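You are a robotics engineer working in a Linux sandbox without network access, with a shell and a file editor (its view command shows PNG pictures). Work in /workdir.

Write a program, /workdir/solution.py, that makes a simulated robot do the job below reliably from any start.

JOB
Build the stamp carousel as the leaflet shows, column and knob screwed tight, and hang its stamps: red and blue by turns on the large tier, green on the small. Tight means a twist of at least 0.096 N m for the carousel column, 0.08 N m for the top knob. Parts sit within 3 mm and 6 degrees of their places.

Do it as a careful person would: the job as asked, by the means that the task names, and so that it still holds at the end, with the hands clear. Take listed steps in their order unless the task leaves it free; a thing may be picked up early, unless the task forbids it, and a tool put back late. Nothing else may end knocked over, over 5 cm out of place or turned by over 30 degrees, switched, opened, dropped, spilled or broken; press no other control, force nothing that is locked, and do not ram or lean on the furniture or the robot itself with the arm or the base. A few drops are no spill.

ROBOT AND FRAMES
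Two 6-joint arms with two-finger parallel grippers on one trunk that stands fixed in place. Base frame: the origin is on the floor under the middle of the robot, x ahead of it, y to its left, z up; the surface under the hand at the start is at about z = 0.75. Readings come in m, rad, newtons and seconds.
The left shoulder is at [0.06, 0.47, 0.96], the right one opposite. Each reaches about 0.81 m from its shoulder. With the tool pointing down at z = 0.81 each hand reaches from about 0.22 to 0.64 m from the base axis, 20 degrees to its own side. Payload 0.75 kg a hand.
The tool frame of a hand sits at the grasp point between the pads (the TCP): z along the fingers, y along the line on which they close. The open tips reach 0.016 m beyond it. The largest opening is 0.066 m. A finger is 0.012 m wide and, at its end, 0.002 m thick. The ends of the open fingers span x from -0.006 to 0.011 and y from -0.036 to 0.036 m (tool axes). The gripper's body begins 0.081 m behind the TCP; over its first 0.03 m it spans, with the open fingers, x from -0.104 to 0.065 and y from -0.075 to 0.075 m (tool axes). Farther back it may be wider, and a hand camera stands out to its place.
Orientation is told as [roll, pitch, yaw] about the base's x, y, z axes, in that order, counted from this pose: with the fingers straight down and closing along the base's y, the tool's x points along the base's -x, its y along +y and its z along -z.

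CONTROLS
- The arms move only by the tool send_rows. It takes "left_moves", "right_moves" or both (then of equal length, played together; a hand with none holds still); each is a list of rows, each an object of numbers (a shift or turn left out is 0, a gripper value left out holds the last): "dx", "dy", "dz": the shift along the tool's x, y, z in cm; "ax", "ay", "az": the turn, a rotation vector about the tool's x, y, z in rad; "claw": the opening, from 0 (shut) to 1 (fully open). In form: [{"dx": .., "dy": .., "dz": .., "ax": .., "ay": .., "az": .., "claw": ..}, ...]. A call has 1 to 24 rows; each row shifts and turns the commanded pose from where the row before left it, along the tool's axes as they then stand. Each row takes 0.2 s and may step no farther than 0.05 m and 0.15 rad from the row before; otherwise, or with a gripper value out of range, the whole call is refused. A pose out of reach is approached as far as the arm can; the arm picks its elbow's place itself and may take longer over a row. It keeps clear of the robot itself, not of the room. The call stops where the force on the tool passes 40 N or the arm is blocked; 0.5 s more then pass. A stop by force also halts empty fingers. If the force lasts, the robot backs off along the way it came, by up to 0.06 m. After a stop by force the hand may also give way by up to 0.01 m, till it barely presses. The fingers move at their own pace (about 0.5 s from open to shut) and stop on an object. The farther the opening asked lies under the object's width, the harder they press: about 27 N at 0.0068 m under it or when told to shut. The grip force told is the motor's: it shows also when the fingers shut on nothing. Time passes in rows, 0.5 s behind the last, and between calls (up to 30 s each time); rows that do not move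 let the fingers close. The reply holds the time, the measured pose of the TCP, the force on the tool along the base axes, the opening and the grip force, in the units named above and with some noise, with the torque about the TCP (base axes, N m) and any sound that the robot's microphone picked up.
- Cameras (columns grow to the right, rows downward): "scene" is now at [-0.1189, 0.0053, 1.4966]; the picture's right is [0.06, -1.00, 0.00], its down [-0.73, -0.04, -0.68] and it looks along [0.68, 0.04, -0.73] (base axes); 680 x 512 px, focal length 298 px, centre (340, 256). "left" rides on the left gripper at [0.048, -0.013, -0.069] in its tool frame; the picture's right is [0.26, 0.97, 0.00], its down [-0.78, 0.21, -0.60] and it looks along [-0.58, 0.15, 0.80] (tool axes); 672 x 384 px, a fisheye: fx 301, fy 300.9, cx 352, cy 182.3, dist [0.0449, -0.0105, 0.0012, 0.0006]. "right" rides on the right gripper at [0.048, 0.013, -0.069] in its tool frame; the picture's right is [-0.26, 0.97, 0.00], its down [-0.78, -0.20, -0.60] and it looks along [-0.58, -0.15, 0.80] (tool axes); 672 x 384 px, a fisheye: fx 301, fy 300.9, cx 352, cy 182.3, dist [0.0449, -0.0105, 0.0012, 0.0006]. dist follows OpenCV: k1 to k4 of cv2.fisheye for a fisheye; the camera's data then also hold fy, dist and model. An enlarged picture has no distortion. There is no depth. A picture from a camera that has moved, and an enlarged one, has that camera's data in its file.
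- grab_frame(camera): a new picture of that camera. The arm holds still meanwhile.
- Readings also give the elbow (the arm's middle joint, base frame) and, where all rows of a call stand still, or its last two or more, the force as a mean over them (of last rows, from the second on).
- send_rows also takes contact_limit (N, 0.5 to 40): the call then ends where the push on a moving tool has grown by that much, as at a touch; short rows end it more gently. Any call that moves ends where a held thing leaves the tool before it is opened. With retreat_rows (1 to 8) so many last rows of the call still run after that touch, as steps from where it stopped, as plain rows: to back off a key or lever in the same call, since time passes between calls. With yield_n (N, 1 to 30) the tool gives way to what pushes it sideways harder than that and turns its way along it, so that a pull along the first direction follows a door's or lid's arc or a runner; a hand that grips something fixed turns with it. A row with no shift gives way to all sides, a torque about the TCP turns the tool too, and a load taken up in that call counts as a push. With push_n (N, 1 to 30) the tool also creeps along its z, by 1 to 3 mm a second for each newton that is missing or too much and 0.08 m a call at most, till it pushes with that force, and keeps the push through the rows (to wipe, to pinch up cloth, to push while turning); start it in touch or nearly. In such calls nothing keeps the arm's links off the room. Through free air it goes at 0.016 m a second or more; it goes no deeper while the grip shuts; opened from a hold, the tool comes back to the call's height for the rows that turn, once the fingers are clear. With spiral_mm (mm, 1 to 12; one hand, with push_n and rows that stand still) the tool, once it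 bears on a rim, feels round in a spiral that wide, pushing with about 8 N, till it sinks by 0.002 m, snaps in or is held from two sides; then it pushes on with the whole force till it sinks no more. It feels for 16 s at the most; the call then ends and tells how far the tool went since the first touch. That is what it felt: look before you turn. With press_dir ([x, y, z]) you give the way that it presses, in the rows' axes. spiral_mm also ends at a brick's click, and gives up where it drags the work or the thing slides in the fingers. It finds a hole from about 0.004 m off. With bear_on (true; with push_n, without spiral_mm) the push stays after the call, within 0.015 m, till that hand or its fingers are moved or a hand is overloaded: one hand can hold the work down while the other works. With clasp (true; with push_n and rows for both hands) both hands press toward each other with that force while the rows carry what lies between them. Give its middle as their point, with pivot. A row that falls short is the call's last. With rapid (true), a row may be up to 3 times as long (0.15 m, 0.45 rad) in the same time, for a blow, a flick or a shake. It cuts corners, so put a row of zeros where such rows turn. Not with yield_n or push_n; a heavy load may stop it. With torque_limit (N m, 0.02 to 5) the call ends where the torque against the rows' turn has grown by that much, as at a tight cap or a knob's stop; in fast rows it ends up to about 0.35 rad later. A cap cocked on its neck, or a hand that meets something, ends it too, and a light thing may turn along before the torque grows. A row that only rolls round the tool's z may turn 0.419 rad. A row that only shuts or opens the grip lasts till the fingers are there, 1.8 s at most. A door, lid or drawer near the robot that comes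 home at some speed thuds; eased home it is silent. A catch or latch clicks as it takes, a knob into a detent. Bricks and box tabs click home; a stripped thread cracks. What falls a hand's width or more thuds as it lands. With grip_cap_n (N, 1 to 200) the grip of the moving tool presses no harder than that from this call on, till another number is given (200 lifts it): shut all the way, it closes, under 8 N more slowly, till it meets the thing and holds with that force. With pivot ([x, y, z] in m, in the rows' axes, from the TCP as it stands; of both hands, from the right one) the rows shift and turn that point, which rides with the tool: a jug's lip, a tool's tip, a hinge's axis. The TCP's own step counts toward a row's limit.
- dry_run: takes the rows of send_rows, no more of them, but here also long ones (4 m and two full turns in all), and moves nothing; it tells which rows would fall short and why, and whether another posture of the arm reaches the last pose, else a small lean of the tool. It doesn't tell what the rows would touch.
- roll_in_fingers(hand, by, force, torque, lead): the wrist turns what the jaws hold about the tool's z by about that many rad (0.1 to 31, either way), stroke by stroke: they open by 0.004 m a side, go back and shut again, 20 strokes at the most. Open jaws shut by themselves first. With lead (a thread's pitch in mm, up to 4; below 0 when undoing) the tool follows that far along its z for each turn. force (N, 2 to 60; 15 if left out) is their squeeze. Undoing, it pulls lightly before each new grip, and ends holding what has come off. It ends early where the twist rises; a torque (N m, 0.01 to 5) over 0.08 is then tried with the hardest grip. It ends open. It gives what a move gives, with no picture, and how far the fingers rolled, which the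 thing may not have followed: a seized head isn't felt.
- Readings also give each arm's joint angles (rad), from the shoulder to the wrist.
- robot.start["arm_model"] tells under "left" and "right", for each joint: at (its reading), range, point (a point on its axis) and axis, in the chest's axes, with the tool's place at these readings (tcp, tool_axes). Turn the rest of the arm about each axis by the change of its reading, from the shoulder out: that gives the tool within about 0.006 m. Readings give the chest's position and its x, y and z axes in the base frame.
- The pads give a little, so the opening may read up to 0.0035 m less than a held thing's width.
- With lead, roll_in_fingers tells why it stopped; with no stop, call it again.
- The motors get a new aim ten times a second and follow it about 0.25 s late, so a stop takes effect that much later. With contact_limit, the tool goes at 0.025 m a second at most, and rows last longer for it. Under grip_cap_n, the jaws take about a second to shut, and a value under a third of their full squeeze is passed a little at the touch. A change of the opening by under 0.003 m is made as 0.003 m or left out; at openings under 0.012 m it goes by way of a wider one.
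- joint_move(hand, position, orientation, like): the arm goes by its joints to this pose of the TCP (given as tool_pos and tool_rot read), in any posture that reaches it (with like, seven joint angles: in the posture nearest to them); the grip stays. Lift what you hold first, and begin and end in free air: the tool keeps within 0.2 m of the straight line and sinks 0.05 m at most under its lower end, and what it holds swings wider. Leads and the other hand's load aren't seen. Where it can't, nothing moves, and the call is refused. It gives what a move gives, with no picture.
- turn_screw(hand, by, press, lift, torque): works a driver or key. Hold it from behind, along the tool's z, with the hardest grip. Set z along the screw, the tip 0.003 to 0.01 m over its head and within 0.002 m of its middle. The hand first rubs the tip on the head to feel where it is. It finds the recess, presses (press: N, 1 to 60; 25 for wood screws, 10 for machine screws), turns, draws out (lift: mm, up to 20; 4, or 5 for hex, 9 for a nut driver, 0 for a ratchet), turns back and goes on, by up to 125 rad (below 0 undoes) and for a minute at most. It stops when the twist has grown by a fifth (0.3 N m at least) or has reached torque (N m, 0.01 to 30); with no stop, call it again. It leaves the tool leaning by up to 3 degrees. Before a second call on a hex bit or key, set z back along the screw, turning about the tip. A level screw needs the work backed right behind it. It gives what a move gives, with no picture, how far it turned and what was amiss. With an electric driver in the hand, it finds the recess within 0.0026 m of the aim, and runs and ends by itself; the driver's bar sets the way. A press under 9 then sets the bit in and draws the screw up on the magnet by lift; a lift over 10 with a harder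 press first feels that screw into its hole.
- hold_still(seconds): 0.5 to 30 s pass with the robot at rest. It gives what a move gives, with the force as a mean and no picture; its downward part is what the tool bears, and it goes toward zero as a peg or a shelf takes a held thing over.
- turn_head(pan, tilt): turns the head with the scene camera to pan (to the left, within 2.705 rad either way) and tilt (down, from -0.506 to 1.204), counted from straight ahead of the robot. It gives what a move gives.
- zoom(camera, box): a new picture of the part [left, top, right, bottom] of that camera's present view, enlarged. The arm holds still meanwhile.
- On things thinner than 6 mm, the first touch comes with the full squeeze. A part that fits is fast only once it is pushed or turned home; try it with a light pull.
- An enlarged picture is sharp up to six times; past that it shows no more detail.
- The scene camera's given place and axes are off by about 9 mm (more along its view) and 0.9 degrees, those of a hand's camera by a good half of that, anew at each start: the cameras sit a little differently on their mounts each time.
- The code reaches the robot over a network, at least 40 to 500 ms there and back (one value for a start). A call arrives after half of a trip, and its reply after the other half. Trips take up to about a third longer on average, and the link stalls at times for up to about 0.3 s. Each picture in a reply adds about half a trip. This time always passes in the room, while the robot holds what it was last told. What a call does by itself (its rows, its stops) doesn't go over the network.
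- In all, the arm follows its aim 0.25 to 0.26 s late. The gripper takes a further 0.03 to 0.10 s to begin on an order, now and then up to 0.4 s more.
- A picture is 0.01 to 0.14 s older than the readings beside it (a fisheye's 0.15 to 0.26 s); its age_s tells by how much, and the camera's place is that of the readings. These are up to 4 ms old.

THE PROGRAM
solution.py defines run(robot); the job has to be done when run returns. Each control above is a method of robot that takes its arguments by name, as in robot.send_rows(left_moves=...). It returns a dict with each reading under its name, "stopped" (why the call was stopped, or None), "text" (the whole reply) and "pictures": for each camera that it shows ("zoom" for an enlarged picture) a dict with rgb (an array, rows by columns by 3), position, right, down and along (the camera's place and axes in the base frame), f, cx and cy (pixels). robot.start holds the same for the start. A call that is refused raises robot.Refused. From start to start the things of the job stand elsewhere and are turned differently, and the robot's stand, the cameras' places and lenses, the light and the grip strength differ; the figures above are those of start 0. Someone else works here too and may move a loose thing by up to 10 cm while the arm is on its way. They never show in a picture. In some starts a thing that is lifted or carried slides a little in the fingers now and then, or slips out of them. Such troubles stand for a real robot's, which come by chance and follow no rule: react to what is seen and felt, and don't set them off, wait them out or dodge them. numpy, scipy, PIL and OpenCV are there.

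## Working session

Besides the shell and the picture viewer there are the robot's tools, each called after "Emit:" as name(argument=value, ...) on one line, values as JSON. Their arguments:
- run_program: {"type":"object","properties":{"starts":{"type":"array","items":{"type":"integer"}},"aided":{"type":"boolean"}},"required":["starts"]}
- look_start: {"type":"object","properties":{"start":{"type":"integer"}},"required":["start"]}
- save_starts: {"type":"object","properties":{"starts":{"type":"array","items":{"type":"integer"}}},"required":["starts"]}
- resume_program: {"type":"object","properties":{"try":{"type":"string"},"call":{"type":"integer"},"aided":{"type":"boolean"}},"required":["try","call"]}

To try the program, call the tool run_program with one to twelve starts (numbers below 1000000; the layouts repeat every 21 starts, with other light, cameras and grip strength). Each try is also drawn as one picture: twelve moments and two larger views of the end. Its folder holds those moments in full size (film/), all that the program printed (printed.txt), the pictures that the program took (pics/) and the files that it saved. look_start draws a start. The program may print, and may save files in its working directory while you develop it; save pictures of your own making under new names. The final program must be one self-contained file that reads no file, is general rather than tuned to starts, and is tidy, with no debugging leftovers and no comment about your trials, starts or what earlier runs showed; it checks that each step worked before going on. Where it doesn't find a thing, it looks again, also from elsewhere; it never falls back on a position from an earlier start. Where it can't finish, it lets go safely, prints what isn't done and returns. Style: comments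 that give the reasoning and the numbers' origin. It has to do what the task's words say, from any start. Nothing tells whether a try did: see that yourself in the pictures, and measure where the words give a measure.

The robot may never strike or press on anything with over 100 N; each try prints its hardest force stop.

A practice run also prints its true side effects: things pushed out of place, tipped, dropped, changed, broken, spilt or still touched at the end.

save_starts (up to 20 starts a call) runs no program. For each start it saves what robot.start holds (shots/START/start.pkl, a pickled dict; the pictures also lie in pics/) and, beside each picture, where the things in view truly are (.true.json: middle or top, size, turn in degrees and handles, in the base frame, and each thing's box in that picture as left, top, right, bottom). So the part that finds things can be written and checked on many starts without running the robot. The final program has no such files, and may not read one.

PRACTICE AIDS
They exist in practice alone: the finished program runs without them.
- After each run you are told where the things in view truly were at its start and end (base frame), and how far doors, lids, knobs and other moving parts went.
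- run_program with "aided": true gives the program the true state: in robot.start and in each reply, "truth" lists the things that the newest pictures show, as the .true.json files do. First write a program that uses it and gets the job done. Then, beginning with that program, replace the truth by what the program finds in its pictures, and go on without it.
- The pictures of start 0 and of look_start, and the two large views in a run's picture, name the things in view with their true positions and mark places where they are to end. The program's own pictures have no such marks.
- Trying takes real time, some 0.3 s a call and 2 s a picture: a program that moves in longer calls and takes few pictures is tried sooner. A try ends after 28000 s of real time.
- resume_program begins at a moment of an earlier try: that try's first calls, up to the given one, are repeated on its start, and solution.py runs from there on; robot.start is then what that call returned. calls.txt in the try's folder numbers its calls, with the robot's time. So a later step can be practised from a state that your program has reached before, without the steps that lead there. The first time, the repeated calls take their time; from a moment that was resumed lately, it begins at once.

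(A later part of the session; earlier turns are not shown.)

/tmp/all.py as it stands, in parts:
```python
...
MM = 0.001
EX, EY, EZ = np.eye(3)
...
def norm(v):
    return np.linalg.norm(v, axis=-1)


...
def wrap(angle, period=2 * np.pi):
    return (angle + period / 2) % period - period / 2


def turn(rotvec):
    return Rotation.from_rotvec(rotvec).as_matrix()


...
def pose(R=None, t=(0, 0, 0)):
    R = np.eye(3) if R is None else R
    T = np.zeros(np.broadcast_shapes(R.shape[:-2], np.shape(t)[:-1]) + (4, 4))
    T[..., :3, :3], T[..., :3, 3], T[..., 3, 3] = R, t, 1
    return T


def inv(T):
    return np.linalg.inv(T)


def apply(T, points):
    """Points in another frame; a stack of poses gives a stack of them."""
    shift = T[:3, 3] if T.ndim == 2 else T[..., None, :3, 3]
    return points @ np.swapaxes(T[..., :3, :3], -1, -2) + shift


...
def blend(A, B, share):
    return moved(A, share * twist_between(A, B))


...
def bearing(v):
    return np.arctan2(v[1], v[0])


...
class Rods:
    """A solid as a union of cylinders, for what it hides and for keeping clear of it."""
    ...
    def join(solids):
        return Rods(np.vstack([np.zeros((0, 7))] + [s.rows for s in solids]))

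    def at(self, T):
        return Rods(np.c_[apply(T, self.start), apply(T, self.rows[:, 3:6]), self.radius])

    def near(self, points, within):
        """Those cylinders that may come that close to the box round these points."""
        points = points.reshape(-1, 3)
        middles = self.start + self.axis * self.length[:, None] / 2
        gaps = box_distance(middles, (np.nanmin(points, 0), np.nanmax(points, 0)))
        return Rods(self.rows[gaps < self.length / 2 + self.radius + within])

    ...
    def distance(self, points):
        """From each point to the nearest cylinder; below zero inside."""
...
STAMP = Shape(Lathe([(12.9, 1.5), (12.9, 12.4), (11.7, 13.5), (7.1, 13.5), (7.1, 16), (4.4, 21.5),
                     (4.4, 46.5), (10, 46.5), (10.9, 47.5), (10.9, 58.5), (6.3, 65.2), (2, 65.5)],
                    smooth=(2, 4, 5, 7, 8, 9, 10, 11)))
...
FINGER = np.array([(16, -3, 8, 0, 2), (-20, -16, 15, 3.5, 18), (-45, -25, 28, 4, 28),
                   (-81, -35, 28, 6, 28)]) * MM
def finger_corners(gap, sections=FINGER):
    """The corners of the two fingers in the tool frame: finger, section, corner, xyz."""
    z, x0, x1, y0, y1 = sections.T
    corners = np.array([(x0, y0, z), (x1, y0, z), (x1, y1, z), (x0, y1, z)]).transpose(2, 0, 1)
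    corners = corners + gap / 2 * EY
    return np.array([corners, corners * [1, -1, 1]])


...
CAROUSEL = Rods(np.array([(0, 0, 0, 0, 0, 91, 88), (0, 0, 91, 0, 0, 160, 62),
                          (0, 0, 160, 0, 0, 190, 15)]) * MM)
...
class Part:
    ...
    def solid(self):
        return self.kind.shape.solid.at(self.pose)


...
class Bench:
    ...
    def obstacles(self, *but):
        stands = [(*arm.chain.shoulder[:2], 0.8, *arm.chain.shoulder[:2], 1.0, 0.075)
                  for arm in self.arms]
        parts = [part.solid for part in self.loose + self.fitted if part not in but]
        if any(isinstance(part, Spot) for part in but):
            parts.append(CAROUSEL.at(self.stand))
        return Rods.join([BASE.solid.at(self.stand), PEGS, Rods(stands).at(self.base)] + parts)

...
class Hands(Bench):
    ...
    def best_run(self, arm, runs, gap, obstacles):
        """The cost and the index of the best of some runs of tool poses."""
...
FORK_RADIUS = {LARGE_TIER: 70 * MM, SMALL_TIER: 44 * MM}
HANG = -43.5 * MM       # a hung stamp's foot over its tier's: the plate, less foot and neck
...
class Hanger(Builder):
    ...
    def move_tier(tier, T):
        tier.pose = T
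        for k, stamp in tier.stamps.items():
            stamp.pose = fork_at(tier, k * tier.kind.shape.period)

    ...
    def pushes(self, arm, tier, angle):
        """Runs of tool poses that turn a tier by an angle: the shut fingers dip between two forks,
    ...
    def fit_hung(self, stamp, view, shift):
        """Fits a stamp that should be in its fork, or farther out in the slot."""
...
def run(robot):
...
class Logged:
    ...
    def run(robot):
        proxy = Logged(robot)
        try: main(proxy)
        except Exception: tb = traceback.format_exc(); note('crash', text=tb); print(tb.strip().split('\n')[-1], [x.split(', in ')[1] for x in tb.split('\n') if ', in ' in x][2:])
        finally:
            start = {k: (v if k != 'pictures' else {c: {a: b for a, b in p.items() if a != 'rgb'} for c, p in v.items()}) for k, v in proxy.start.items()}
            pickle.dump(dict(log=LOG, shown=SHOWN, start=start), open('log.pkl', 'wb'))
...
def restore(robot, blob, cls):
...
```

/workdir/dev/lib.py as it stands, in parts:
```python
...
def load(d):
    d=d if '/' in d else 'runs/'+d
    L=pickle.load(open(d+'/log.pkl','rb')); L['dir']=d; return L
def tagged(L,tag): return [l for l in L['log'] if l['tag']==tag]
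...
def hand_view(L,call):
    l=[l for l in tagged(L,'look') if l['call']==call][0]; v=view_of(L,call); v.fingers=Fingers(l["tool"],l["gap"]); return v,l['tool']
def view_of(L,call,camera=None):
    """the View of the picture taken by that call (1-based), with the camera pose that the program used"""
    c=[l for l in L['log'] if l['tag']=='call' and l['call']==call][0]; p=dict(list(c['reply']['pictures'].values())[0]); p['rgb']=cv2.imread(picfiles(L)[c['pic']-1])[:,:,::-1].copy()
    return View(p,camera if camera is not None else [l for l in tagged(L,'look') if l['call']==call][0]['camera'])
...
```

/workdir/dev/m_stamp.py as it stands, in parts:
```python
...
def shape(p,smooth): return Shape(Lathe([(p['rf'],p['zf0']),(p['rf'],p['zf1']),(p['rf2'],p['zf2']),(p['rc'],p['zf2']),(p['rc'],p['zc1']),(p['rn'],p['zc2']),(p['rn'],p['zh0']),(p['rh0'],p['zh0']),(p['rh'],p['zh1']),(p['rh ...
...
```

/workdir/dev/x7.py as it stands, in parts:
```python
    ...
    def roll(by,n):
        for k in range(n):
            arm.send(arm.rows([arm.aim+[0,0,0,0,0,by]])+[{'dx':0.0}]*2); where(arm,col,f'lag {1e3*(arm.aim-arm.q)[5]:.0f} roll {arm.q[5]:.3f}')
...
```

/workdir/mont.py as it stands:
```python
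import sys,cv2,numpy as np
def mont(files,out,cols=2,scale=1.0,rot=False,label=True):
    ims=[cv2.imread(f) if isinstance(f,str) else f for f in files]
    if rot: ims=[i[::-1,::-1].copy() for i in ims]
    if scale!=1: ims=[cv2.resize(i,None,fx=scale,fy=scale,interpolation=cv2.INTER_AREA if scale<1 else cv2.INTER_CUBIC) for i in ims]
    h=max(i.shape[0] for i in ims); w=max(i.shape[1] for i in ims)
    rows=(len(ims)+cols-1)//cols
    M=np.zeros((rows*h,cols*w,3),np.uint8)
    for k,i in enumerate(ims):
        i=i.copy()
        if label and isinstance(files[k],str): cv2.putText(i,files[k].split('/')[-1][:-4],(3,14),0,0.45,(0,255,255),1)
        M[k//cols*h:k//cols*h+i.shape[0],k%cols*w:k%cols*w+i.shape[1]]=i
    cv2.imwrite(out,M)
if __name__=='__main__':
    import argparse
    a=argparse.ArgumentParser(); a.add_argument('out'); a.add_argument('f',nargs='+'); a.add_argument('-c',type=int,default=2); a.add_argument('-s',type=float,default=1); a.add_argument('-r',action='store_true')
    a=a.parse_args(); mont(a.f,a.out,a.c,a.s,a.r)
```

```bash
cd /workdir
cat > dev/t023.py <<'E'
import numpy as np
D={
21:((.429,.157),[(.449,.091),(.46,.22),(.407,.224),(.396,.095),(.495,.177),(.491,.125),(.362,.137),(.367,.19),(.386,.145),(.415,.199),(.44,.115),(.47,.168)],-117,-74),
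23:((.423,.2),[(.407,.269),(.483,.164),(.44,.132),(.386,.141),(.491,.215),(.46,.262),(.355,.185),(.364,.237),(.411,.242),(.466,.211),(.381,.189),(.435,.158)],-77,-164),
26:((.439,.016),[(.454,-.052),(.381,.055),(.37,.003),(.401,-.042),(.426,.084),(.477,.074),(.508,.029),(.497,-.024),(.482,.024),(.396,.008),(.449,-.027),(.431,.059)],-78,101),
28:((.321,.102),[(.255,.083),(.382,.069),(.3,.17),(.288,.041),(.388,.123),(.355,.165),(.343,.036),(.258,.135),(.309,.144),(.334,.061),(.279,.092),(.364,.115)],107,16),
29:((.43,.055),[(.446,-.013),(.468,.114),(.361,.041),(.393,-.004),(.499,.069),(.49,.018),(.415,.124),(.371,.094),(.473,.064),(.388,.047),(.439,.012),(.422,.101)],-78,101),
31:((.379,.202),[(.312,.181),(.317,.234),(.399,.136),(.347,.14),(.358,.269),(.412,.263),(.446,.222),(.44,.169),(.42,.214),(.391,.16),(.337,.189),(.366,.244)],-73,-163),
34:((.434,.048),[(.43,.118),(.486,.002),(.365,.045),(.387,-.003),(.507,.053),(.481,.099),(.439,-.022),(.382,.094),(.477,.051),(.438,.005),(.391,.046),(.43,.092)],-177,-86),
37:((.368,.153),[(.436,.17),(.404,.214),(.386,.084),(.332,.091),(.352,.221),(.308,.189),(.301,.135),(.429,.115),(.357,.197),(.41,.162),(.379,.111),(.325,.143)],-31,-76),
40:((.381,.05),[(.405,-.015),(.318,.081),(.316,.026),(.35,-.013),(.358,.115),(.411,.113),(.447,.073),(.444,.019),(.37,.091),(.34,.036),(.424,.062),(.394,.007)],-71,106),
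45:((.384,.146),[(.451,.167),(.322,.18),(.405,.08),(.352,.085),(.365,.214),(.419,.208),(.317,.126),(.445,.113),(.426,.161),(.398,.105),(.342,.132),(.37,.19)],61,-71),
51:((.422,.053),[(.412,.123),(.464,.109),(.353,.045),(.379,-.002),(.491,.062),(.476,.01),(.432,-.017),(.366,.095),(.414,.097),(.429,.01),(.378,.047),(.467,.061)],-173,9),
54:((.326,.106),[(.299,.17),(.389,.077),(.352,.041),(.297,.041),(.391,.133),(.353,.171),(.261,.081),(.26,.133),(.285,.089),(.343,.066),(.365,.123),(.308,.146)],-23,-67)}
for s,(c,P,a,b) in D.items():
    P=np.array(P)*1e3; c=np.array(c)*1e3
    R=np.r_[[70]*8,[44]*4]
    for _ in range(5):
        d=P-c; r=np.linalg.norm(d,axis=1); e=r-R; w=1/(1+(e/1.)**2)
        c=c+np.linalg.lstsq(d/r[:,None]*w[:,None],e*w,rcond=None)[0]
    ang=np.degrees(np.arctan2(d[:,1],d[:,0]))
    red=np.angle(np.exp(4j*np.radians(ang[0:8:2])).mean())/4; gr=np.angle(np.exp(4j*np.radians(ang[8:])).mean())/4; bl=np.angle(np.exp(4j*np.radians(ang[1:8:2])).mean())/4
    w=lambda x:(np.degrees(x)+45)%90-45
    print(s,'out',e.round(1),'green-red %.1f blue-red %.1f'%(w(gr-red),w(bl-red)))
E
python3 dev/t023.py
```

```text
21 out [-0.6  0.2  0.1  0.2 -0.6  0.4 -0.5 -0.4  0.2 -0.2 -0.2 -1.1] green-red -1.2 blue-red -44.5
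23 out [ 0.7 -0.2  0.2  0.  -0.7  1.8 -0.  -0.2 -0.5  0.  -0.2 -0.2] green-red 2.2 blue-red -44.5
26 out [-0.6  0.1  0.2 -0.8 -0.5 -0.5  0.2  0.3 -0.3 -0.2 -0.1 -0. ] green-red 0.0 blue-red -44.9
28 out [-0.7 -0.4  0.2  0.5 -0.4  0.5  0.5  0.9 -1.3 -0.1 -0.2  0.3] green-red -1.3 blue-red 44.5
29 out [ 0.1 -0.1  0.5 -0.1  0.3  0.6  0.3  0.6 -0.2 -1.1  0.2  2.4] green-red -1.0 blue-red -44.6
31 out [ 0.  -0.5 -0.8 -0.2 -0.  -0.7  0.1 -0.3 -1.1 -0.1 -0.2 -0.3] green-red -0.4 blue-red -44.9
34 out [-0.1 -0.9 -0.3 -0.   2.5 -1.3  0.3 -0.2 -1.6 -0.7 -0.3  0. ] green-red 0.8 blue-red 44.5
37 out [-0.1  0.5  1.6  2.  -0.4 -0.1 -0.4  2.   1.1 -1.2 -0.3  0.3] green-red -0.8 blue-red 44.9
40 out [-1.3  0.9 -0.4 -0.  -0.4  0.  -0.4 -0.4 -1.  -0.4  0.3  0.3] green-red -3.2 blue-red 44.2
45 out [-0.   0.2  0.2 -0.3 -0.4  0.4  0.1 -0.1  0.3  0.3  0.5  1.2] green-red 1.8 blue-red 44.6
51 out [ 0.2 -0.2 -0.8 -0.  -0.2 -0.5  1.2 -0.5  0.2  0.1  0.2  1.9] green-red 1.8 blue-red 44.9
54 out [-0.7 -0.4  0.1  1.2  0.5  0.4 -0.5  1.1  0.2 -0.4 -1.3 -0.3] green-red 1.3 blue-red 44.5
```

```bash
cd /workdir && cat > dev/q1.py <<'E'
exec(open('/workdir/dev/lib.py').read())
np.set_printoptions(precision=1,suppress=True,linewidth=220)
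for s in (21,23,26,28,29,31,34,37,40,45,51,54):
    L=load(f'023_start{s}')
    outs=[l['text'][4:] for l in L['log'] if l['tag']=='say' and l['text'].startswith('out ')]
    print(s,'out',' '.join(outs))
    for l in L['log']:
        if l['tag']=='say' and l['text'].startswith('TROUBLE'): print('   ',l['call'],l['text'][:200])
        if l['tag']=='call' and (l['reply'].get('stopped') or 'out of reach' in l['reply'].get('text','')):
            print('   ',l['call'],l['name'],l['reply'].get('stopped'),[x for x in l['reply']['text'].split('\n') if not x.startswith(('t:','left_','right_','chest','head pan'))])
E
python3 dev/q1.py
```

```text
21 out 0.2 -0.0 -0.0 -0.6 0.3 -0.2 -0.1 0.1 0.2 -0.3 -0.3 -1.0
    232 send_rows stopped in row 5 (left hand): the held thing left the tool; the commanded pose is now the measured one ["left joints allow a turn about the tool's z of: [5.411, -0.698]", 'stopped in row 5 (left hand): the held thing left the tool; the commanded pose is now the measured one']
    232 TROUBLE Trouble('the left arm was stopped on its way')['step', 'build', 'thread', 'pick', 'move', 'follow']
    642 TROUBLE Trouble("the large tier isn't to be seen")['step', 'hang', 'insert', 'sight_tier']
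23 out -0.1 0.0 -0.3 0.0 0.1 -0.2 -0.8 -0.4 -0.3 0.1 -0.0 -0.4
26 out -0.1 0.0 -0.0 -0.3 -0.3 0.2 0.0 -0.2 -0.2 -0.1 0.1 0.0
28 out 0.1 0.6 2.7 0.0 -0.2 0.1 -0.2 0.2 -0.4 -0.3 0.0 -0.2 0.3
    645 TROUBLE Trouble("the red stamp isn't to be seen in the fingers")['step', 'hang', 'insert', 'find_held']
29 out -0.0 -0.1 0.1 0.1 0.0 -0.4 0.9 0.1 -0.1 0.5 -0.2 -0.3
31 out -0.1 -0.2 -0.1 -0.5 -0.2 0.1 -0.3 -0.6 0.1 0.2 0.1 0.0
34 out -0.2 -0.3 0.0 1.7 -0.4 -0.4 0.0 0.1 -0.1 -0.3 -0.4 0.2
    282 send_rows stopped in row 6 (left hand): the held thing left the tool; the commanded pose is now the measured one ["left joints allow a turn about the tool's z of: [2.618, -3.316]", 'stopped in row 6 (left hand): the held thing left the tool; the commanded pose is now the measured one']
    282 TROUBLE Trouble('the left arm was stopped on its way')['step', 'build', 'thread', 'pick', 'move', 'follow']
    359 send_rows stopped in row 6 (left hand): the held thing left the tool; the commanded pose is now the measured one ["left joints allow a turn about the tool's z of: [2.618, -3.316]", 'stopped in row 6 (left hand): the held thing left the tool; the commanded pose is now the measured one']
    359 TROUBLE Trouble('the left arm was stopped on its way')['step', 'build', 'catch_thread', 'line_up', 'carry', 'travel', 'follow']
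    372 send_rows stopped in row 5 (left hand): the held thing left the tool; the commanded pose is now the measured one ["left joints allow a turn about the tool's z of: [2.793, -3.316]", 'stopped in row 5 (left hand): the held thing left the tool; the commanded pose is now the measured one']
    372 TROUBLE Trouble('the left arm was stopped on its way')['step', 'build', 'catch_thread', 'pick', 'move', 'follow']
37 out 0.2 -0.7 -0.2 -0.1 0.4 0.8 -0.3 0.9 -0.2 -0.2 0.3 0.2
40 out -0.5 -0.3 -0.7 -0.8 -0.0 0.3 -0.1 -0.2 -0.2 -0.0 0.0 -0.1
45 out -0.1 0.2 0.1 0.2 0.3 0.2 -0.2 -0.4 0.2 -0.0 0.2 -0.3
51 out 0.7 0.4 -0.0 -0.5 -0.4 0.0 -1.0 -0.5 0.0 0.8 -0.2 -0.3
    273 TROUBLE Trouble("the sleeve isn't to be seen in the fingers")['step', 'build', 'thread', 'pick', 'find_held']
    292 TROUBLE Trouble("the sleeve isn't to be seen in the fingers")['step', 'build', 'thread', 'pick', 'find_held']
54 out -0.2 0.3 -0.3 0.2 0.3 -0.4 0.1 0.5 -0.6 -0.2 0.0 0.0
```

```bash
cd /workdir && cat > dev/q2.py <<'E'
import io,contextlib
with contextlib.redirect_stdout(io.StringIO()): exec(open('/workdir/dev/t023.py').read())
TR=D
exec(open('/workdir/dev/lib.py').read())
np.set_printoptions(precision=1,suppress=True,linewidth=220)
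rows=[]
for s,(c,P,a,b) in TR.items():
    L=load(f'023_start{s}'); st=[l for l in L['log'] if l['tag']=='state'][-1]
    P=np.array(P)*1e3; c=np.array(c)*1e3; R=np.r_[[70]*8,[44]*4]
    for _ in range(5):
        d=P-c; r=np.linalg.norm(d,axis=1); e=r-R; w=1/(1+e**2); c=c+np.linalg.lstsq(d/r[:,None]*w[:,None],e*w,rcond=None)[0]
    ang=np.arctan2(d[:,1],d[:,0])
    last=[l for l in L['log'] if l['tag']=='resting' and 'stamp' in l['name']][-12:]
    stand=st['state']['stand'][:3,3]; Rb=inv(st['state']['base'])[:3,:3]
    line=[]
    for l in last:
        x=l['was'][:3,0]; a=bearing(Rb@x); g='green' in l['name']
        k=min([i for i in range(12) if (i>=8)==g],key=lambda i:abs(wrap(ang[i]-a)))
        out=(apply(l['now'],-HANG*EZ)-apply(l['was'],-HANG*EZ))@x*1e3
        mid=(apply(l['now'],.0327*EZ)-apply(l['was'],.0327*EZ))@x*1e3
        line.append(f"{l['name'][0]}{np.degrees(a):4.0f} {e[k]:4.1f}/{out:4.1f}({l['score']:.2f},{l['seen']:.1f})"); rows.append((e[k],out,l['score'],l['seen'],mid))
    print(s,' | '.join(x for x,r in zip(line,rows[-12:]) if abs(r[0])>1.4 or abs(r[1])>1.2))
rows=np.array(rows); print('sd',np.std(rows[:,0]-rows[:,1]),'mean',np.mean(rows[:,1]-rows[:,0]),'corr',np.corrcoef(rows[:,0],rows[:,1])[0,1],'min score',np.sort(rows[:,2])[:8]*100)
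E
python3 dev/q2.py
```

```text
21 
23 r  13 -0.7/-1.8(0.82,0.1) | b  58  1.8/-1.9(0.44,0.3)
26 
28 r  16 -0.4/ 1.3(0.54,0.2) | b  61  0.5/ 1.9(0.46,0.3) | b -29 -0.4/ 4.6(0.73,0.2)
29 b  58 -0.1/-3.3(0.67,0.4) | g 101  2.4/ 1.9(0.86,1.0)
31 r  17  0.1/-2.5(0.91,0.1) | b  62 -0.7/ 1.5(0.67,0.3)
34 r   2  2.5/-0.3(0.83,0.1) | g   3 -1.6/ 0.1(0.96,0.1)
37 r -75  1.6/ 0.3(0.93,0.9) | b  60  0.5/ 4.1(0.64,0.3) | b -30  2.0/ 1.5(0.62,0.3) | b-120  2.0/ 1.1(0.91,1.0) | g  15 -1.2/ 1.9(0.47,0.2)
40 
45 b  61  0.4/ 5.9(0.53,0.4) | g 109  1.2/ 1.7(0.90,1.0)
51 r-173 -0.8/-1.2(0.88,1.0) | r -83  1.2/ 1.3(0.91,0.9) | b 142 -0.5/-1.3(0.90,1.0) | g   9  1.9/ 2.7(0.81,0.2)
54 b-111  1.2/ 1.2(0.92,1.0)
sd 1.0745393889550543 mean 0.06402888348728895 corr 0.3060420185090358 min score [44.5 46.1 46.6 48.2 48.9 51.4 53.  53.7]
```

```bash
cd /workdir && python3 dev/r.py 023_start29 800 900 | cut -c1-170 | tail -60
```

```text
c820 t1806 resting small tier 0.65 0.73 grip [  0.1   2.6 150.3] d [-1.3 -2.   0.3] rot [0.  0.  1.8]
c820 t1806 resting green stamp 0.88 0.94 grip [  8.9 -41.2 151.3] d [-0.  -0.7 -0. ] rot [0.7 0.2 0. ]
c820 t1806 out 0.5
c820 t1806 STATE step17
c820 t1806 plan green stamp right 1.1 lean 30
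c820 t1806 fork 1 aside 2.31 cost inf
c826 t1836 pushed small tier by 2.31 of 2.31 with right cost 0.68
c827 t1836 resting large tier 0.70 0.90 grip [ 0.8  5.5 81.9] d [-0.6  0.9 -0.1] rot [0.  0.  2.1]
c827 t1836 resting small tier 0.60 0.89 grip [  1.    4.9 149.9] d [-0.4  0.3 -0.1] rot [0. 0. 1.]
c827 t1836 fork 1 aside -0.02 cost 0.49
c830 t1844 resting green stamp 0.86 0.59 grip [  62.7 -338.4   55.6] d [-0.6  0.9  0.1] rot [0. 0. 0.]
c833 t1850 gripped green stamp gap 20.5 miss [-0.1 -0.2  0. ]
c835 t1852 held green stamp 0.87 0.88 grip [ 0.3 -0.3 11.1] d [-1.1 -0.3  0.1] rot [ 0.9  0.2 -0.5]
c837 t1856 held green stamp 0.84 0.89 grip [ 0.4 -0.1 11.2] d [0.1 0.1 0.1] rot [ 0.  -0.2 -0. ]
c837 t1856 resting small tier 0.69 0.64 grip [  1.8   5.2 149.6] d [ 0.5  0.6 -0.4] rot [-0.  -0.  -0.5]
c843 t1868 in fork, miss [ 0.6 -0.6  0.4]
c846 t1872 resting small tier 0.68 0.71 grip [  2.    6.2 149.7] d [ 0.7  1.6 -0.3] rot [-0.  -0.  -0.2]
c846 t1872 resting green stamp 0.85 1.00 grip [-23.5 -29.3 150.7] d [0.1 0.3 0.1] rot [-0.4  0.1 -0. ]
c846 t1872 out -0.2
c846 t1872 STATE step18
c846 t1872 plan green stamp right 1.2 lean 30
c846 t1872 fork 0 aside 1.57 cost 0.95
c851 t1893 pushed small tier by 1.57 of 1.57 with right cost 0.63
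c852 t1893 resting large tier 0.71 0.86 grip [ 0.5  5.6 82.2] d [-0.9  1.   0.2] rot [0.  0.  1.3]
c852 t1893 resting small tier 0.66 0.91 grip [  0.9   5.  149.9] d [-0.4  0.4 -0.1] rot [-0.  -0.  -1.8]
c852 t1893 fork 0 aside 0.03 cost 0.49
c855 t1902 resting green stamp 0.86 0.61 grip [ -94.7 -291.7   55.5] d [ 0.7 -0.5  0. ] rot [0. 0. 0.]
c857 t1906 gripped green stamp gap 20.4 miss [ 0.  -0.9  0.2]
c859 t1908 held green stamp 0.83 0.87 grip [ 0.8 -0.4 10.8] d [-0.  -0.4 -0.4] rot [ 0.7  0.6 -0.4]
c861 t1914 held green stamp 0.89 0.87 grip [ 0.7 -0.3 10.4] d [-0.1  0.  -0.4] rot [-0.   0.3  0. ]
c861 t1914 resting small tier 0.77 0.53 grip [  1.5   5.4 149.6] d [ 0.1  0.8 -0.4] rot [0. 0. 0.]
c866 t1925 in fork, miss [-1.2  0.8  0.9]
c869 t1928 resting small tier 0.64 0.70 grip [  2.4   6.  149.7] d [ 1.   1.4 -0.3] rot [0.  0.  2.4]
c869 t1928 resting green stamp 0.85 0.93 grip [-22.7 -29.8 150.8] d [0.3 0.3 0.1] rot [-0.6  0.2 -0. ]
c869 t1928 out -0.3
c869 t1928 STATE step19
c873 t1943 pushed small tier by -0.73 of -0.73 with right cost 0.47
c874 t1943 resting large tier 0.72 0.66 grip [ 0.6  5.7 82. ] d [-0.8  1.1  0. ] rot [-0.  -0.  -0.5]
c874 t1943 resting small tier 0.71 0.45 grip [  1.3   7.3 150.3] d [-0.1  2.7  0.3] rot [-0.  -0.  -0.4]
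c874 t1943 STATE step19
c882 t1956 board 0.85 at [ 0.1 -0.1 -0. ]
c883 t1956 stack 0.74 0.46 [ 0.3  4.7 -0.4]
c883 t1956 resting large tier 0.70 0.78 grip [ 0.5  5.6 82.2] d [-0.9  1.   0.2] rot [-0. -0. -0.]
c883 t1956 resting small tier 0.66 0.89 grip [  1.4   5.7 150. ] d [ 0.   1.1 -0. ] rot [-0.  -0.  -1.7]
c883 t1956 resting large tier 0.70 0.78 grip [ 0.7  5.6 82. ] d [-0.7  1.   0. ] rot [-0. -0. -0.]
c883 t1956 resting red stamp 0.89 1.00 grip [-67.4  -9.   82.1] d [0.3 0.5 0. ] rot [-0.2  0.8 -0. ]
c883 t1956 resting red stamp 0.92 0.79 grip [ 16.1 -62.5  82.3] d [0.3 0.2 0.3] rot [-0.1 -0.4  0. ]
c883 t1956 resting red stamp 0.85 1.00 grip [-14.5  74.5  82. ] d [-0.1  0.5 -0. ] rot [-0.4  0.1 -0. ]
c883 t1956 resting red stamp 0.78 0.32 grip [67.9 20.7 82. ] d [-1.1  0.1 -0.1] rot [-2.3 -2.4  0. ]
c883 t1956 resting large tier 0.71 0.78 grip [ 0.7  5.6 82. ] d [-0.7  1.   0. ] rot [-0. -0. -0.]
c883 t1956 resting blue stamp 0.49 0.38 grip [ 59.9 -32.1  82.1] d [ 0.2 -0.1  0. ] rot [ 0.3 -0.4  0. ]
c883 t1956 resting blue stamp 0.67 0.37 grip [35.9 61.7 81.9] d [-2.4 -2.9 -0.1] rot [ 1.1 -2.3 -0. ]
c883 t1956 resting blue stamp 0.92 1.00 grip [-58.3  44.2  82.3] d [0.  1.  0.3] rot [-0.1 -0.  -0. ]
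c883 t1956 resting blue stamp 0.91 1.00 grip [-36.6 -53.6  82.2] d [ 0.4 -0.2  0.2] rot [-0.2  0.5 -0. ]
c883 t1956 resting small tier 0.65 0.89 grip [  1.5   5.7 150. ] d [ 0.1  1.1 -0. ] rot [-0.  -0.  -0.1]
c883 t1956 resting green stamp 0.78 0.31 grip [ 44.9  14.1 150.9] d [ 0.2  0.1 -0. ] rot [ 1.7 -1.6  0. ]
c883 t1956 resting green stamp 0.86 1.00 grip [ -7.2  50.8 150.9] d [-0.4  1.8 -0.1] rot [0.3 0.3 0. ]
c883 t1956 resting green stamp 0.86 1.00 grip [  9.6 -37.5 150.9] d [-0.1  0.  -0. ] rot [-0.1 -0.2  0. ]
c883 t1956 resting green stamp 0.91 1.00 grip [-41.1  -2.3 150.9] d [ 0.6  0.2 -0. ] rot [-0.1  0.5 -0. ]
c883 t1956 STATE stock883
```

```bash
cd /workdir && cat dev/lib.py | cut -c1-220; sed -n 1,25p dev/b_held.py | cut -c1-240; ls runs/023_start29/pics | head -8; ls runs/023_start29/pics | wc -l
```

```text
import sys,os,pickle,glob,json,time
os.environ.setdefault('OMP_NUM_THREADS','1'); os.environ.setdefault('OPENBLAS_NUM_THREADS','1')
sys.path.insert(0,'/workdir/dev'); sys.path.insert(0,'/workdir')
_SRC="".join(open(f).read() for f in sorted(glob.glob("/workdir/src/p*.py")))+open("/workdir/src/z_dev.py").read(); open("/tmp/all.py","w").write(_SRC); exec(compile(_SRC,"/tmp/all.py","exec"))
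from ds import load_run
from mont import mont
np.set_printoptions(precision=2,suppress=True,linewidth=220)
def canvas(v,scale=1): return cv2.resize((255*(v.rgb[:,:,::-1]/255.)**0.7).astype(np.uint8),None,fx=scale,fy=scale,interpolation=cv2.INTER_CUBIC)
def paint(im,v,shape,T,scale=1,col=(255,0,255),spacing=3,text=None):
    P,uv,_=v.trace(shape,T,spacing); uv=uv[v.sees(P)]
    for p in (uv+.5)*scale-.5: cv2.circle(im,(int(round(p[0])),int(round(p[1]))),int(scale>1),col,-1)
    if text and len(uv): cv2.putText(im,text,(int(uv[:,0].max()*scale),int(uv[:,1].min()*scale)+8),0,0.4,col)
    return im
def crop(v,shape,T,size=400,pad=15,col=(255,0,255),text=None):
    P,uv,_=v.trace(shape,T,3); ok=v.sees(P); c=(uv.min(0)+uv.max(0))/2; w=(uv.max(0)-uv.min(0)).max()+2*pad; s=size/w
    M=np.array([[s,0,size/2-s*c[0]],[0,s,size/2-s*c[1]]]); im=cv2.warpAffine(canvas(v),M,(size,size),flags=cv2.INTER_CUBIC)
    for p in uv[ok]@M[:,:2].T+M[:,2]: cv2.circle(im,(int(round(p[0])),int(round(p[1]))),1 if size>300 else 0,col,-1)
    if text: cv2.putText(im,text,(3,14),0,0.45,(0,255,255))
    return im
def load(d):
    d=d if '/' in d else 'runs/'+d
    L=pickle.load(open(d+'/log.pkl','rb')); L['dir']=d; return L
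def tagged(L,tag): return [l for l in L['log'] if l['tag']==tag]
def shown(L,idx,out='/tmp/a.png',cols=4,scale=1): mont([cv2.imdecode(L['shown'][i],1) for i in idx],out,cols,scale)
def picfiles(L):
    f=sorted([f for f in glob.glob(L['dir']+'/pics/*.png') if not os.path.basename(f).startswith('000_')],key=lambda f:int(os.path.basename(f).split('_')[0]))
    return f[len(f)-tagged(L,'call')[-1]['pic']:]
def hand_view(L,call):
    l=[l for l in tagged(L,'look') if l['call']==call][0]; v=view_of(L,call); v.fingers=Fingers(l["tool"],l["gap"]); return v,l['tool']
def view_of(L,call,camera=None):
    """the View of the picture taken by that call (1-based), with the camera pose that the program used"""
    c=[l for l in L['log'] if l['tag']=='call' and l['call']==call][0]; p=dict(list(c['reply']['pictures'].values())[0]); p['rgb']=cv2.imread(picfiles(L)[c['pic']-1])[:,:,::-1].copy()
    return View(p,camera if camera is not None else [l for l in tagged(L,'look') if l['call']==call][0]['camera'])
import copy
def job_at(L,label=None):
    class R: pass
    S=[s for s in tagged(L,'state') if label in (None,s['label'])]
    return restore(R(),copy.deepcopy(dict(start=L['start'],state=S[0 if label is None else -1]['state'])),Job)
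"""re-run find_held on the logged pictures: b_held.py RUN..."""
exec(open('/workdir/dev/lib.py').read())
for d in sys.argv[1:]:
    L=load(d); grasp=None; fresh=False; b=None; n=0
    for l in L['log']:
        if l['tag']=='state':
            class R: pass
            b=restore(R(),copy.deepcopy(dict(start=L['start'],state=l['state'])),Job)
        if l['tag']=='gripped': grasp=l['hold']; fresh=True
        if l['tag']=='held':
            k=KINDS[l['name'].replace(' SLID','')]
            if l['score']<.7 or 'SLID' in l['name']:
                v,tool=hand_view(L,l['call']); look=[x for x in tagged(L,'look') if x['call']==l['call']][0]
                class A: pass
                a=A(); a.tool=tool; a.gap=look['gap']; p=Part(k,tool@grasp); p.grasp=grasp; p.hold=l['was']
                b2=copy.copy(b); b2.loose=[]; LOG.clear()
                try: b2.find_held(a,p,v,fresh); e=''
                except Trouble as x: e=str(x)
                m=[x for x in LOG if x['tag']=='held'][-1]; g=k.grip*EZ
                rot=np.degrees(norm(swing(l['now'][:3,2],m['now'][:3,2]))); dd=norm(apply(l['now'],g)-apply(m['now'],g))*1e3; n+=1
                if rot>1 or dd>.7 or e: print(d,l['call'],'fresh' if fresh else 'later',l['name'],f"{l['score']:.2f} -> {m['name']} {m['score']:.2f} rot {rot:.0f} d {dd:.1f} | vs was rot {np.degrees(norm(swing(l['was'][:3,2],m['now'][:3,2])
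            if fresh or 'SLID' in l['name']: grasp=l['now']
            fresh=False
    print(d,n,'checked')
000_left.json
000_left.png
000_right.json
000_right.png
000_scene.json
000_scene.png
004_scene.json
004_scene.png
350
```

```bash
cd /workdir && cat > dev/q3.py <<'E'
"""time series of each hung stamp's radial offset, from all pictures in which a tier was fitted"""
exec(open('/workdir/dev/lib.py').read())
for d in sys.argv[1:]:
    L=load(d); states=tagged(L,'state'); looks={l['call']:l for l in tagged(L,'look')}
    calls=sorted({l['call'] for l in L['log'] if l['tag']=='resting' and 'tier' in l['name']})
    print(d)
    for c in calls:
        before=[s for s in states if s['call']<c]
        if not before or len(before[-1]['state']['stack'])<7: continue
        class R: pass
        b=restore(R(),copy.deepcopy(dict(start=L['start'],state=before[-1]['state'])),Job)
        lk=looks[c]; v=view_of(L,c) if lk['arm']=='scene' else hand_view(L,c)[0]
        seen={l['name']:l for l in L['log'] if l['tag']=='resting' and l['call']==c and 'tier' in l['name']}
        for t in (b.stack[2],b.stack[4]):
            ls=[l for l in L['log'] if l['tag']=='resting' and l['call']<=c and l['name']==t.kind.name]
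            b.move_tier(t,ls[-1]['now'])
        out=[]
        for t in (b.stack[2],b.stack[4]):
            if t.kind.name not in seen: continue
            for k,s in sorted(t.stamps.items()):
                f=b.fit_hung(s,v,np.zeros(3))
                o=(apply(f.pose,-HANG*EZ)-apply(s.pose,-HANG*EZ))@s.pose[:3,0]*1e3
                out.append(f"{s.kind.name[0]}{k}@{np.degrees(bearing(s.pose[:3,0])):.0f}:{o:.1f}" if f.seen>.6 and f.score>.7 else '')
        push=[l['text'][7:45] for l in L['log'] if l['tag']=='say' and l['text'].startswith('pushed') and c-1<=l['call']<=c]
        if any(out): print(' ',c,lk['arm'][:1],' '.join(x for x in out if x),push or '')
E
(python3 dev/q3.py 023_start37 > /tmp/q37.txt 2>&1 &); python3 dev/q3.py 023_start29 | tail -22; sleep 5; cat /tmp/q37.txt
```

```text
  640 r r4@147:-0.7 
  648 s r4@-136:-0.3 r6@-46:-0.5 ['large tier by 1.30 of 1.30 with right ']
  679 s r4@88:0.3 r6@178:-1.4 ['large tier by -2.40 of -2.96 with left']
  708 r r6@179:-0.2 
  717 r r0@-91:2.7 r2@-1:0.8 r6@179:-0.3 
  725 s r0@-172:-1.0 r6@98:-0.1 b7@143:0.1 ['large tier by -1.38 of -1.38 with righ']
  734 r r0@-173:-0.0 
  742 r r0@-172:-0.3 r2@-82:0.3 
  748 s r2@-170:1.6 ['large tier by -1.55 of -1.55 with righ']
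  756 r r2@-170:-0.1 
  764 r r2@-169:-0.2 r4@-79:0.1 
  770 s r4@-170:-0.0 ['large tier by -1.60 of -1.60 with righ']
  778 r r4@-170:0.1 
  785 r r4@-170:0.6 r6@-80:-0.5 
  811 r g2@-170:0.2 
  827 s b1@57:-0.4 r2@102:0.5 b3@147:0.6 r4@-168:-0.4 b5@-123:-0.1 r6@-78:-0.2 g2@-35:-0.4 g3@55:2.3 ['small tier by 2.31 of 2.31 with right ']
  837 r g2@-35:-0.2 
  852 s b1@58:-0.6 r2@103:0.3 b3@148:0.4 r4@-167:-0.1 b5@-122:0.0 r6@-77:-0.1 g1@-38:-0.1 g2@52:-0.2 g3@142:2.5 ['small tier by 1.57 of 1.57 with right ']
  861 r g1@-38:-0.1 
  869 r g1@-35:-0.7 g3@145:3.2 
  874 s r2@102:0.2 b3@147:0.5 r4@-168:-0.3 b5@-123:0.0 r6@-78:-0.0 g0@-167:0.2 g3@103:0.6 ['small tier by -0.73 of -0.73 with righ']
  883 s r2@102:0.5 b3@147:0.5 r4@-168:-0.2 b5@-123:0.0 r6@-78:-0.1 g0@-169:-0.6 g1@-79:-0.1 g3@101:1.9 
023_start37
  599 s r3@65:-0.4 r5@155:1.3 ['large tier by -1.49 of -1.49 with left']
  612 r r5@155:1.6 
  619 r r5@154:2.6 
  625 s r5@64:1.5 r7@154:-0.1 ['large tier by -1.60 of -1.60 with righ']
  634 r r7@154:0.0 
  645 r r7@153:0.0 
  653 r r1@-116:-0.2 r7@154:-0.6 
  663 r r1@-117:-0.3 r7@153:-0.4 
  671 r r1@-117:-0.4 
  683 r b0@-162:0.9 r1@-117:-0.2 r3@-27:0.1 r5@63:2.7 
  696 s b2@63:1.6 r3@108:-0.1 r5@-162:0.7 ['large tier by 2.35 of 2.35 with left c']
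  707 r r5@-162:1.8 r7@-72:-0.1 
  716 r r5@-162:0.3 r7@-72:-0.4 
  722 s b0@60:1.4 r1@105:-0.1 b2@150:0.7 r3@-165:-1.3 r5@-75:0.6 b6@-30:1.2 ['large tier by 1.57 of 1.57 with right ']
  730 r r5@-74:-0.1 
  740 r r3@-165:-0.7 r5@-75:-0.1 
  775 r g1@-153:0.3 
  786 l g1@-149:-0.1 
  793 l g1@-147:1.8 
  800 s r1@104:0.3 b2@149:1.3 r3@-166:-0.9 b4@-121:0.9 r5@-76:0.2 b6@-31:0.8 g1@80:0.2 g2@170:0.1 ['small tier by -2.40 of -2.63 with left']
  812 r g2@169:0.1 
  819 r g2@170:0.2 
  823 s r1@104:0.4 b2@149:1.4 r3@-166:-0.5 b4@-121:1.1 r5@-76:0.2 g1@102:2.1 g2@-168:0.1 g3@-78:-0.1 ['small tier by 0.41 of 0.41 with right ']
  827 s r1@104:0.2 b2@149:1.2 r3@-166:-0.8 b4@-121:1.0 r5@-76:0.5 g1@105:1.0 g2@-165:-0.1 g3@-75:0.5 ['small tier by 0.08 of 0.08 with right ']
  836 s r1@104:0.2 b2@149:1.1 r3@-166:-0.9 b4@-121:1.1 r5@-76:0.5 g1@105:1.0 g2@-165:-0.1 g3@-75:0.4 
```

```bash
cd /workdir && cat > dev/q4.py <<'E'
"""for each logged push: how near the fingers come to each hung stamp, and from which side"""
exec(open('/workdir/dev/lib.py').read())
SL=np.array([np.interp(-np.arange(16,-60,-2)*MM,-FINGER[:,0],c) for c in FINGER.T]).T
cc=finger_corners(0,SL); FP=np.linspace(cc,np.roll(cc,1,axis=2),8,endpoint=False).reshape(-1,3)
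for d in sys.argv[1:]:
    L=load(d); states=tagged(L,'state'); print(d)
    for l in L['log']:
        if not (l['tag']=='say' and l['text'].startswith('pushed')): continue
        c=l['call']; w=l['text'].split(); by=float(w[4]); name=w[1]+' tier'
        class R: pass
        b=restore(R(),copy.deepcopy(dict(start=L['start'],state=[s for s in states if s['call']<c][-1]['state'])),Job)
        for t in (b.stack[2],b.stack[4]):
            n=[x for x in L['log'] if x['tag']=='resting' and x['call']<c and x['name']==t.kind.name][-1]['now']; b.move_tier(t,pose(n[:3,:3],t.pose[:3,3]))
        t=b.stack[2 if w[1]=='large' else 4]; arm=[a for a in b.arms if a.name==w[8]][0]
        obs=b.obstacles(t,*t.stamps.values())
        if w[1]=='large': obs=Rods.join([obs,Rods(CAROUSEL.rows[1:]).at(b.stand)])
        runs=b.pushes(arm,t,by); cost,k=b.best_run(arm,runs,0,obs); run=runs[k]
        fork=k//6; lean=(.35,.6,.8)[k%6//2]; fol=(1,.5)[k%2]
        plate=Rods(t.kind.shape.pieces[0].solid.rows); res={}; ang=0.
        tools=[blend(a,b_,s) for a,b_ in zip(run[:-1],run[1:]) for s in (0,.25,.5,.75)]
        for T in tools:
            P=apply(T,FP)
            for _ in range(400):
                Tt=t.pose@pose(turn(ang*EZ))
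                if plate.at(Tt).near(P,.002).distance(P).min()>0: break
                ang+=np.sign(by)*.005
            for j in t.stamps:
                S=Tt@pose(turn(j*t.kind.shape.period*EZ))@pose(t=(FORK_RADIUS[t.kind.shape],0,HANG)); Q=apply(inv(S),P); dd=STAMP.solid.distance(Q); i=dd.argmin()
                res[j]=min(res.get(j,(1,)),(dd[i],Q[i,0],Q[i,1],Q[i,2]))
        print(f"  c{c} {w[1]} {by:.2f} {arm.name} fork {fork} lean {lean} follows {fol} turned {ang:.2f}", ' '.join(f"[{t.stamps[j].kind.name[0]}{j} {r[0]*1e3:.1f} at x{r[1]*1e3:.0f} y{r[2]*1e3:.0f} z{r[3]*1e3:.0f}]" for j,r in res.items() if r[0]<.006))
E
(python3 dev/q4.py 023_start37 023_start23 > /tmp/q37.txt 2>&1 &); python3 dev/q4.py 023_start29 023_start51; sleep 8; cat /tmp/q37.txt
```

```text
023_start29
  c624 large -1.31 right fork 5 lean 0.35 follows 1 turned -1.32 
  c647 large 1.30 right fork 6 lean 0.35 follows 1 turned 1.31 [r6 -2.8 at x4 y-7 z54]
  c678 large -2.40 left fork 3 lean 0.35 follows 1 turned -2.41 [r4 5.0 at x4 y-15 z67]
  c724 large -1.38 right fork 0 lean 0.35 follows 1 turned -1.39 [r0 -2.7 at x4 y7 z54]
  c747 large -1.55 right fork 1 lean 0.6 follows 0.5 turned -1.56 [b1 -0.5 at x8 y7 z59]
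  c769 large -1.60 right fork 3 lean 0.6 follows 0.5 turned -1.61 [b3 -0.6 at x8 y6 z62]
  c826 small 2.31 right fork 2 lean 0.6 follows 0.5 turned 2.32 [g2 -2.0 at x5 y-7 z62]
  c851 small 1.57 right fork 1 lean 0.6 follows 0.5 turned 1.58 [g1 -1.0 at x7 y-7 z57]
  c873 small -0.73 right fork 0 lean 0.35 follows 0.5 turned -0.77 [g0 -3.3 at x6 y4 z62]
023_start51
  c649 large -1.36 right fork 5 lean 0.35 follows 1 turned -1.37 
  c673 large -1.58 right fork 7 lean 0.35 follows 1 turned -1.59 
  c697 large -1.59 right fork 1 lean 0.35 follows 1 turned -1.60 
  c777 large -2.34 left fork 1 lean 0.35 follows 1 turned -2.35 [r2 5.0 at x4 y-15 z67] [b1 -3.2 at x6 y5 z62]
  c808 large -1.54 right fork 6 lean 0.35 follows 1 turned -1.55 [r6 -2.8 at x3 y7 z54]
  c870 small -2.04 right fork 0 lean 0.35 follows 0.5 turned -2.08 [g0 -3.3 at x2 y7 z62]
  c896 small -1.53 right fork 1 lean 0.35 follows 0.5 turned -1.57 [g1 -3.2 at x6 y5 z62]
  c917 small 0.76 right fork 2 lean 0.35 follows 0.5 turned 0.80 [g2 -3.3 at x6 y-4 z62]
023_start37
  c598 large -1.49 left fork 1 lean 0.35 follows 1 turned -1.50 
  c624 large -1.60 right fork 0 lean 0.6 follows 0.5 turned -1.60 
  c695 large 2.35 left fork 6 lean 0.35 follows 1 turned 2.36 [r5 5.0 at x4 y15 z67]
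  c721 large 1.57 right fork 5 lean 0.6 follows 0.5 turned 1.57 [r5 -1.5 at x6 y-8 z64]
  c799 small -2.40 left fork 0 lean 0.35 follows 0.5 turned -2.41 [g0 -3.1 at x2 y7 z54]
  c822 small 0.41 right fork 3 lean 0.6 follows 0.5 turned 0.42 [g3 -0.0 at x7 y-8 z53]
  c826 small 0.08 right fork 3 lean 0.6 follows 1 turned 0.09 [g3 -0.1 at x7 y-8 z53]
023_start23
  c607 large 1.67 left fork 5 lean 0.35 follows 1 turned 1.68 [r4 5.0 at x4 y15 z67]
  c634 large 1.60 left fork 3 lean 0.35 follows 1 turned 1.61 [r2 5.0 at x4 y15 z67]
  c720 large -2.15 left fork 0 lean 0.35 follows 1 turned -2.16 [r0 -3.1 at x6 y4 z62] [b1 5.0 at x4 y-15 z67]
  c766 small -1.45 left fork 0 lean 0.35 follows 0.5 turned -1.49 [g0 -3.0 at x3 y7 z54]
  c789 small -1.52 left fork 1 lean 0.35 follows 0.5 turned -1.56 [g1 -3.2 at x6 y4 z62]
  c840 small -0.60 right fork 3 lean 0.8 follows 0.5 turned -0.60 [g3 1.0 at x6 y10 z48]
```

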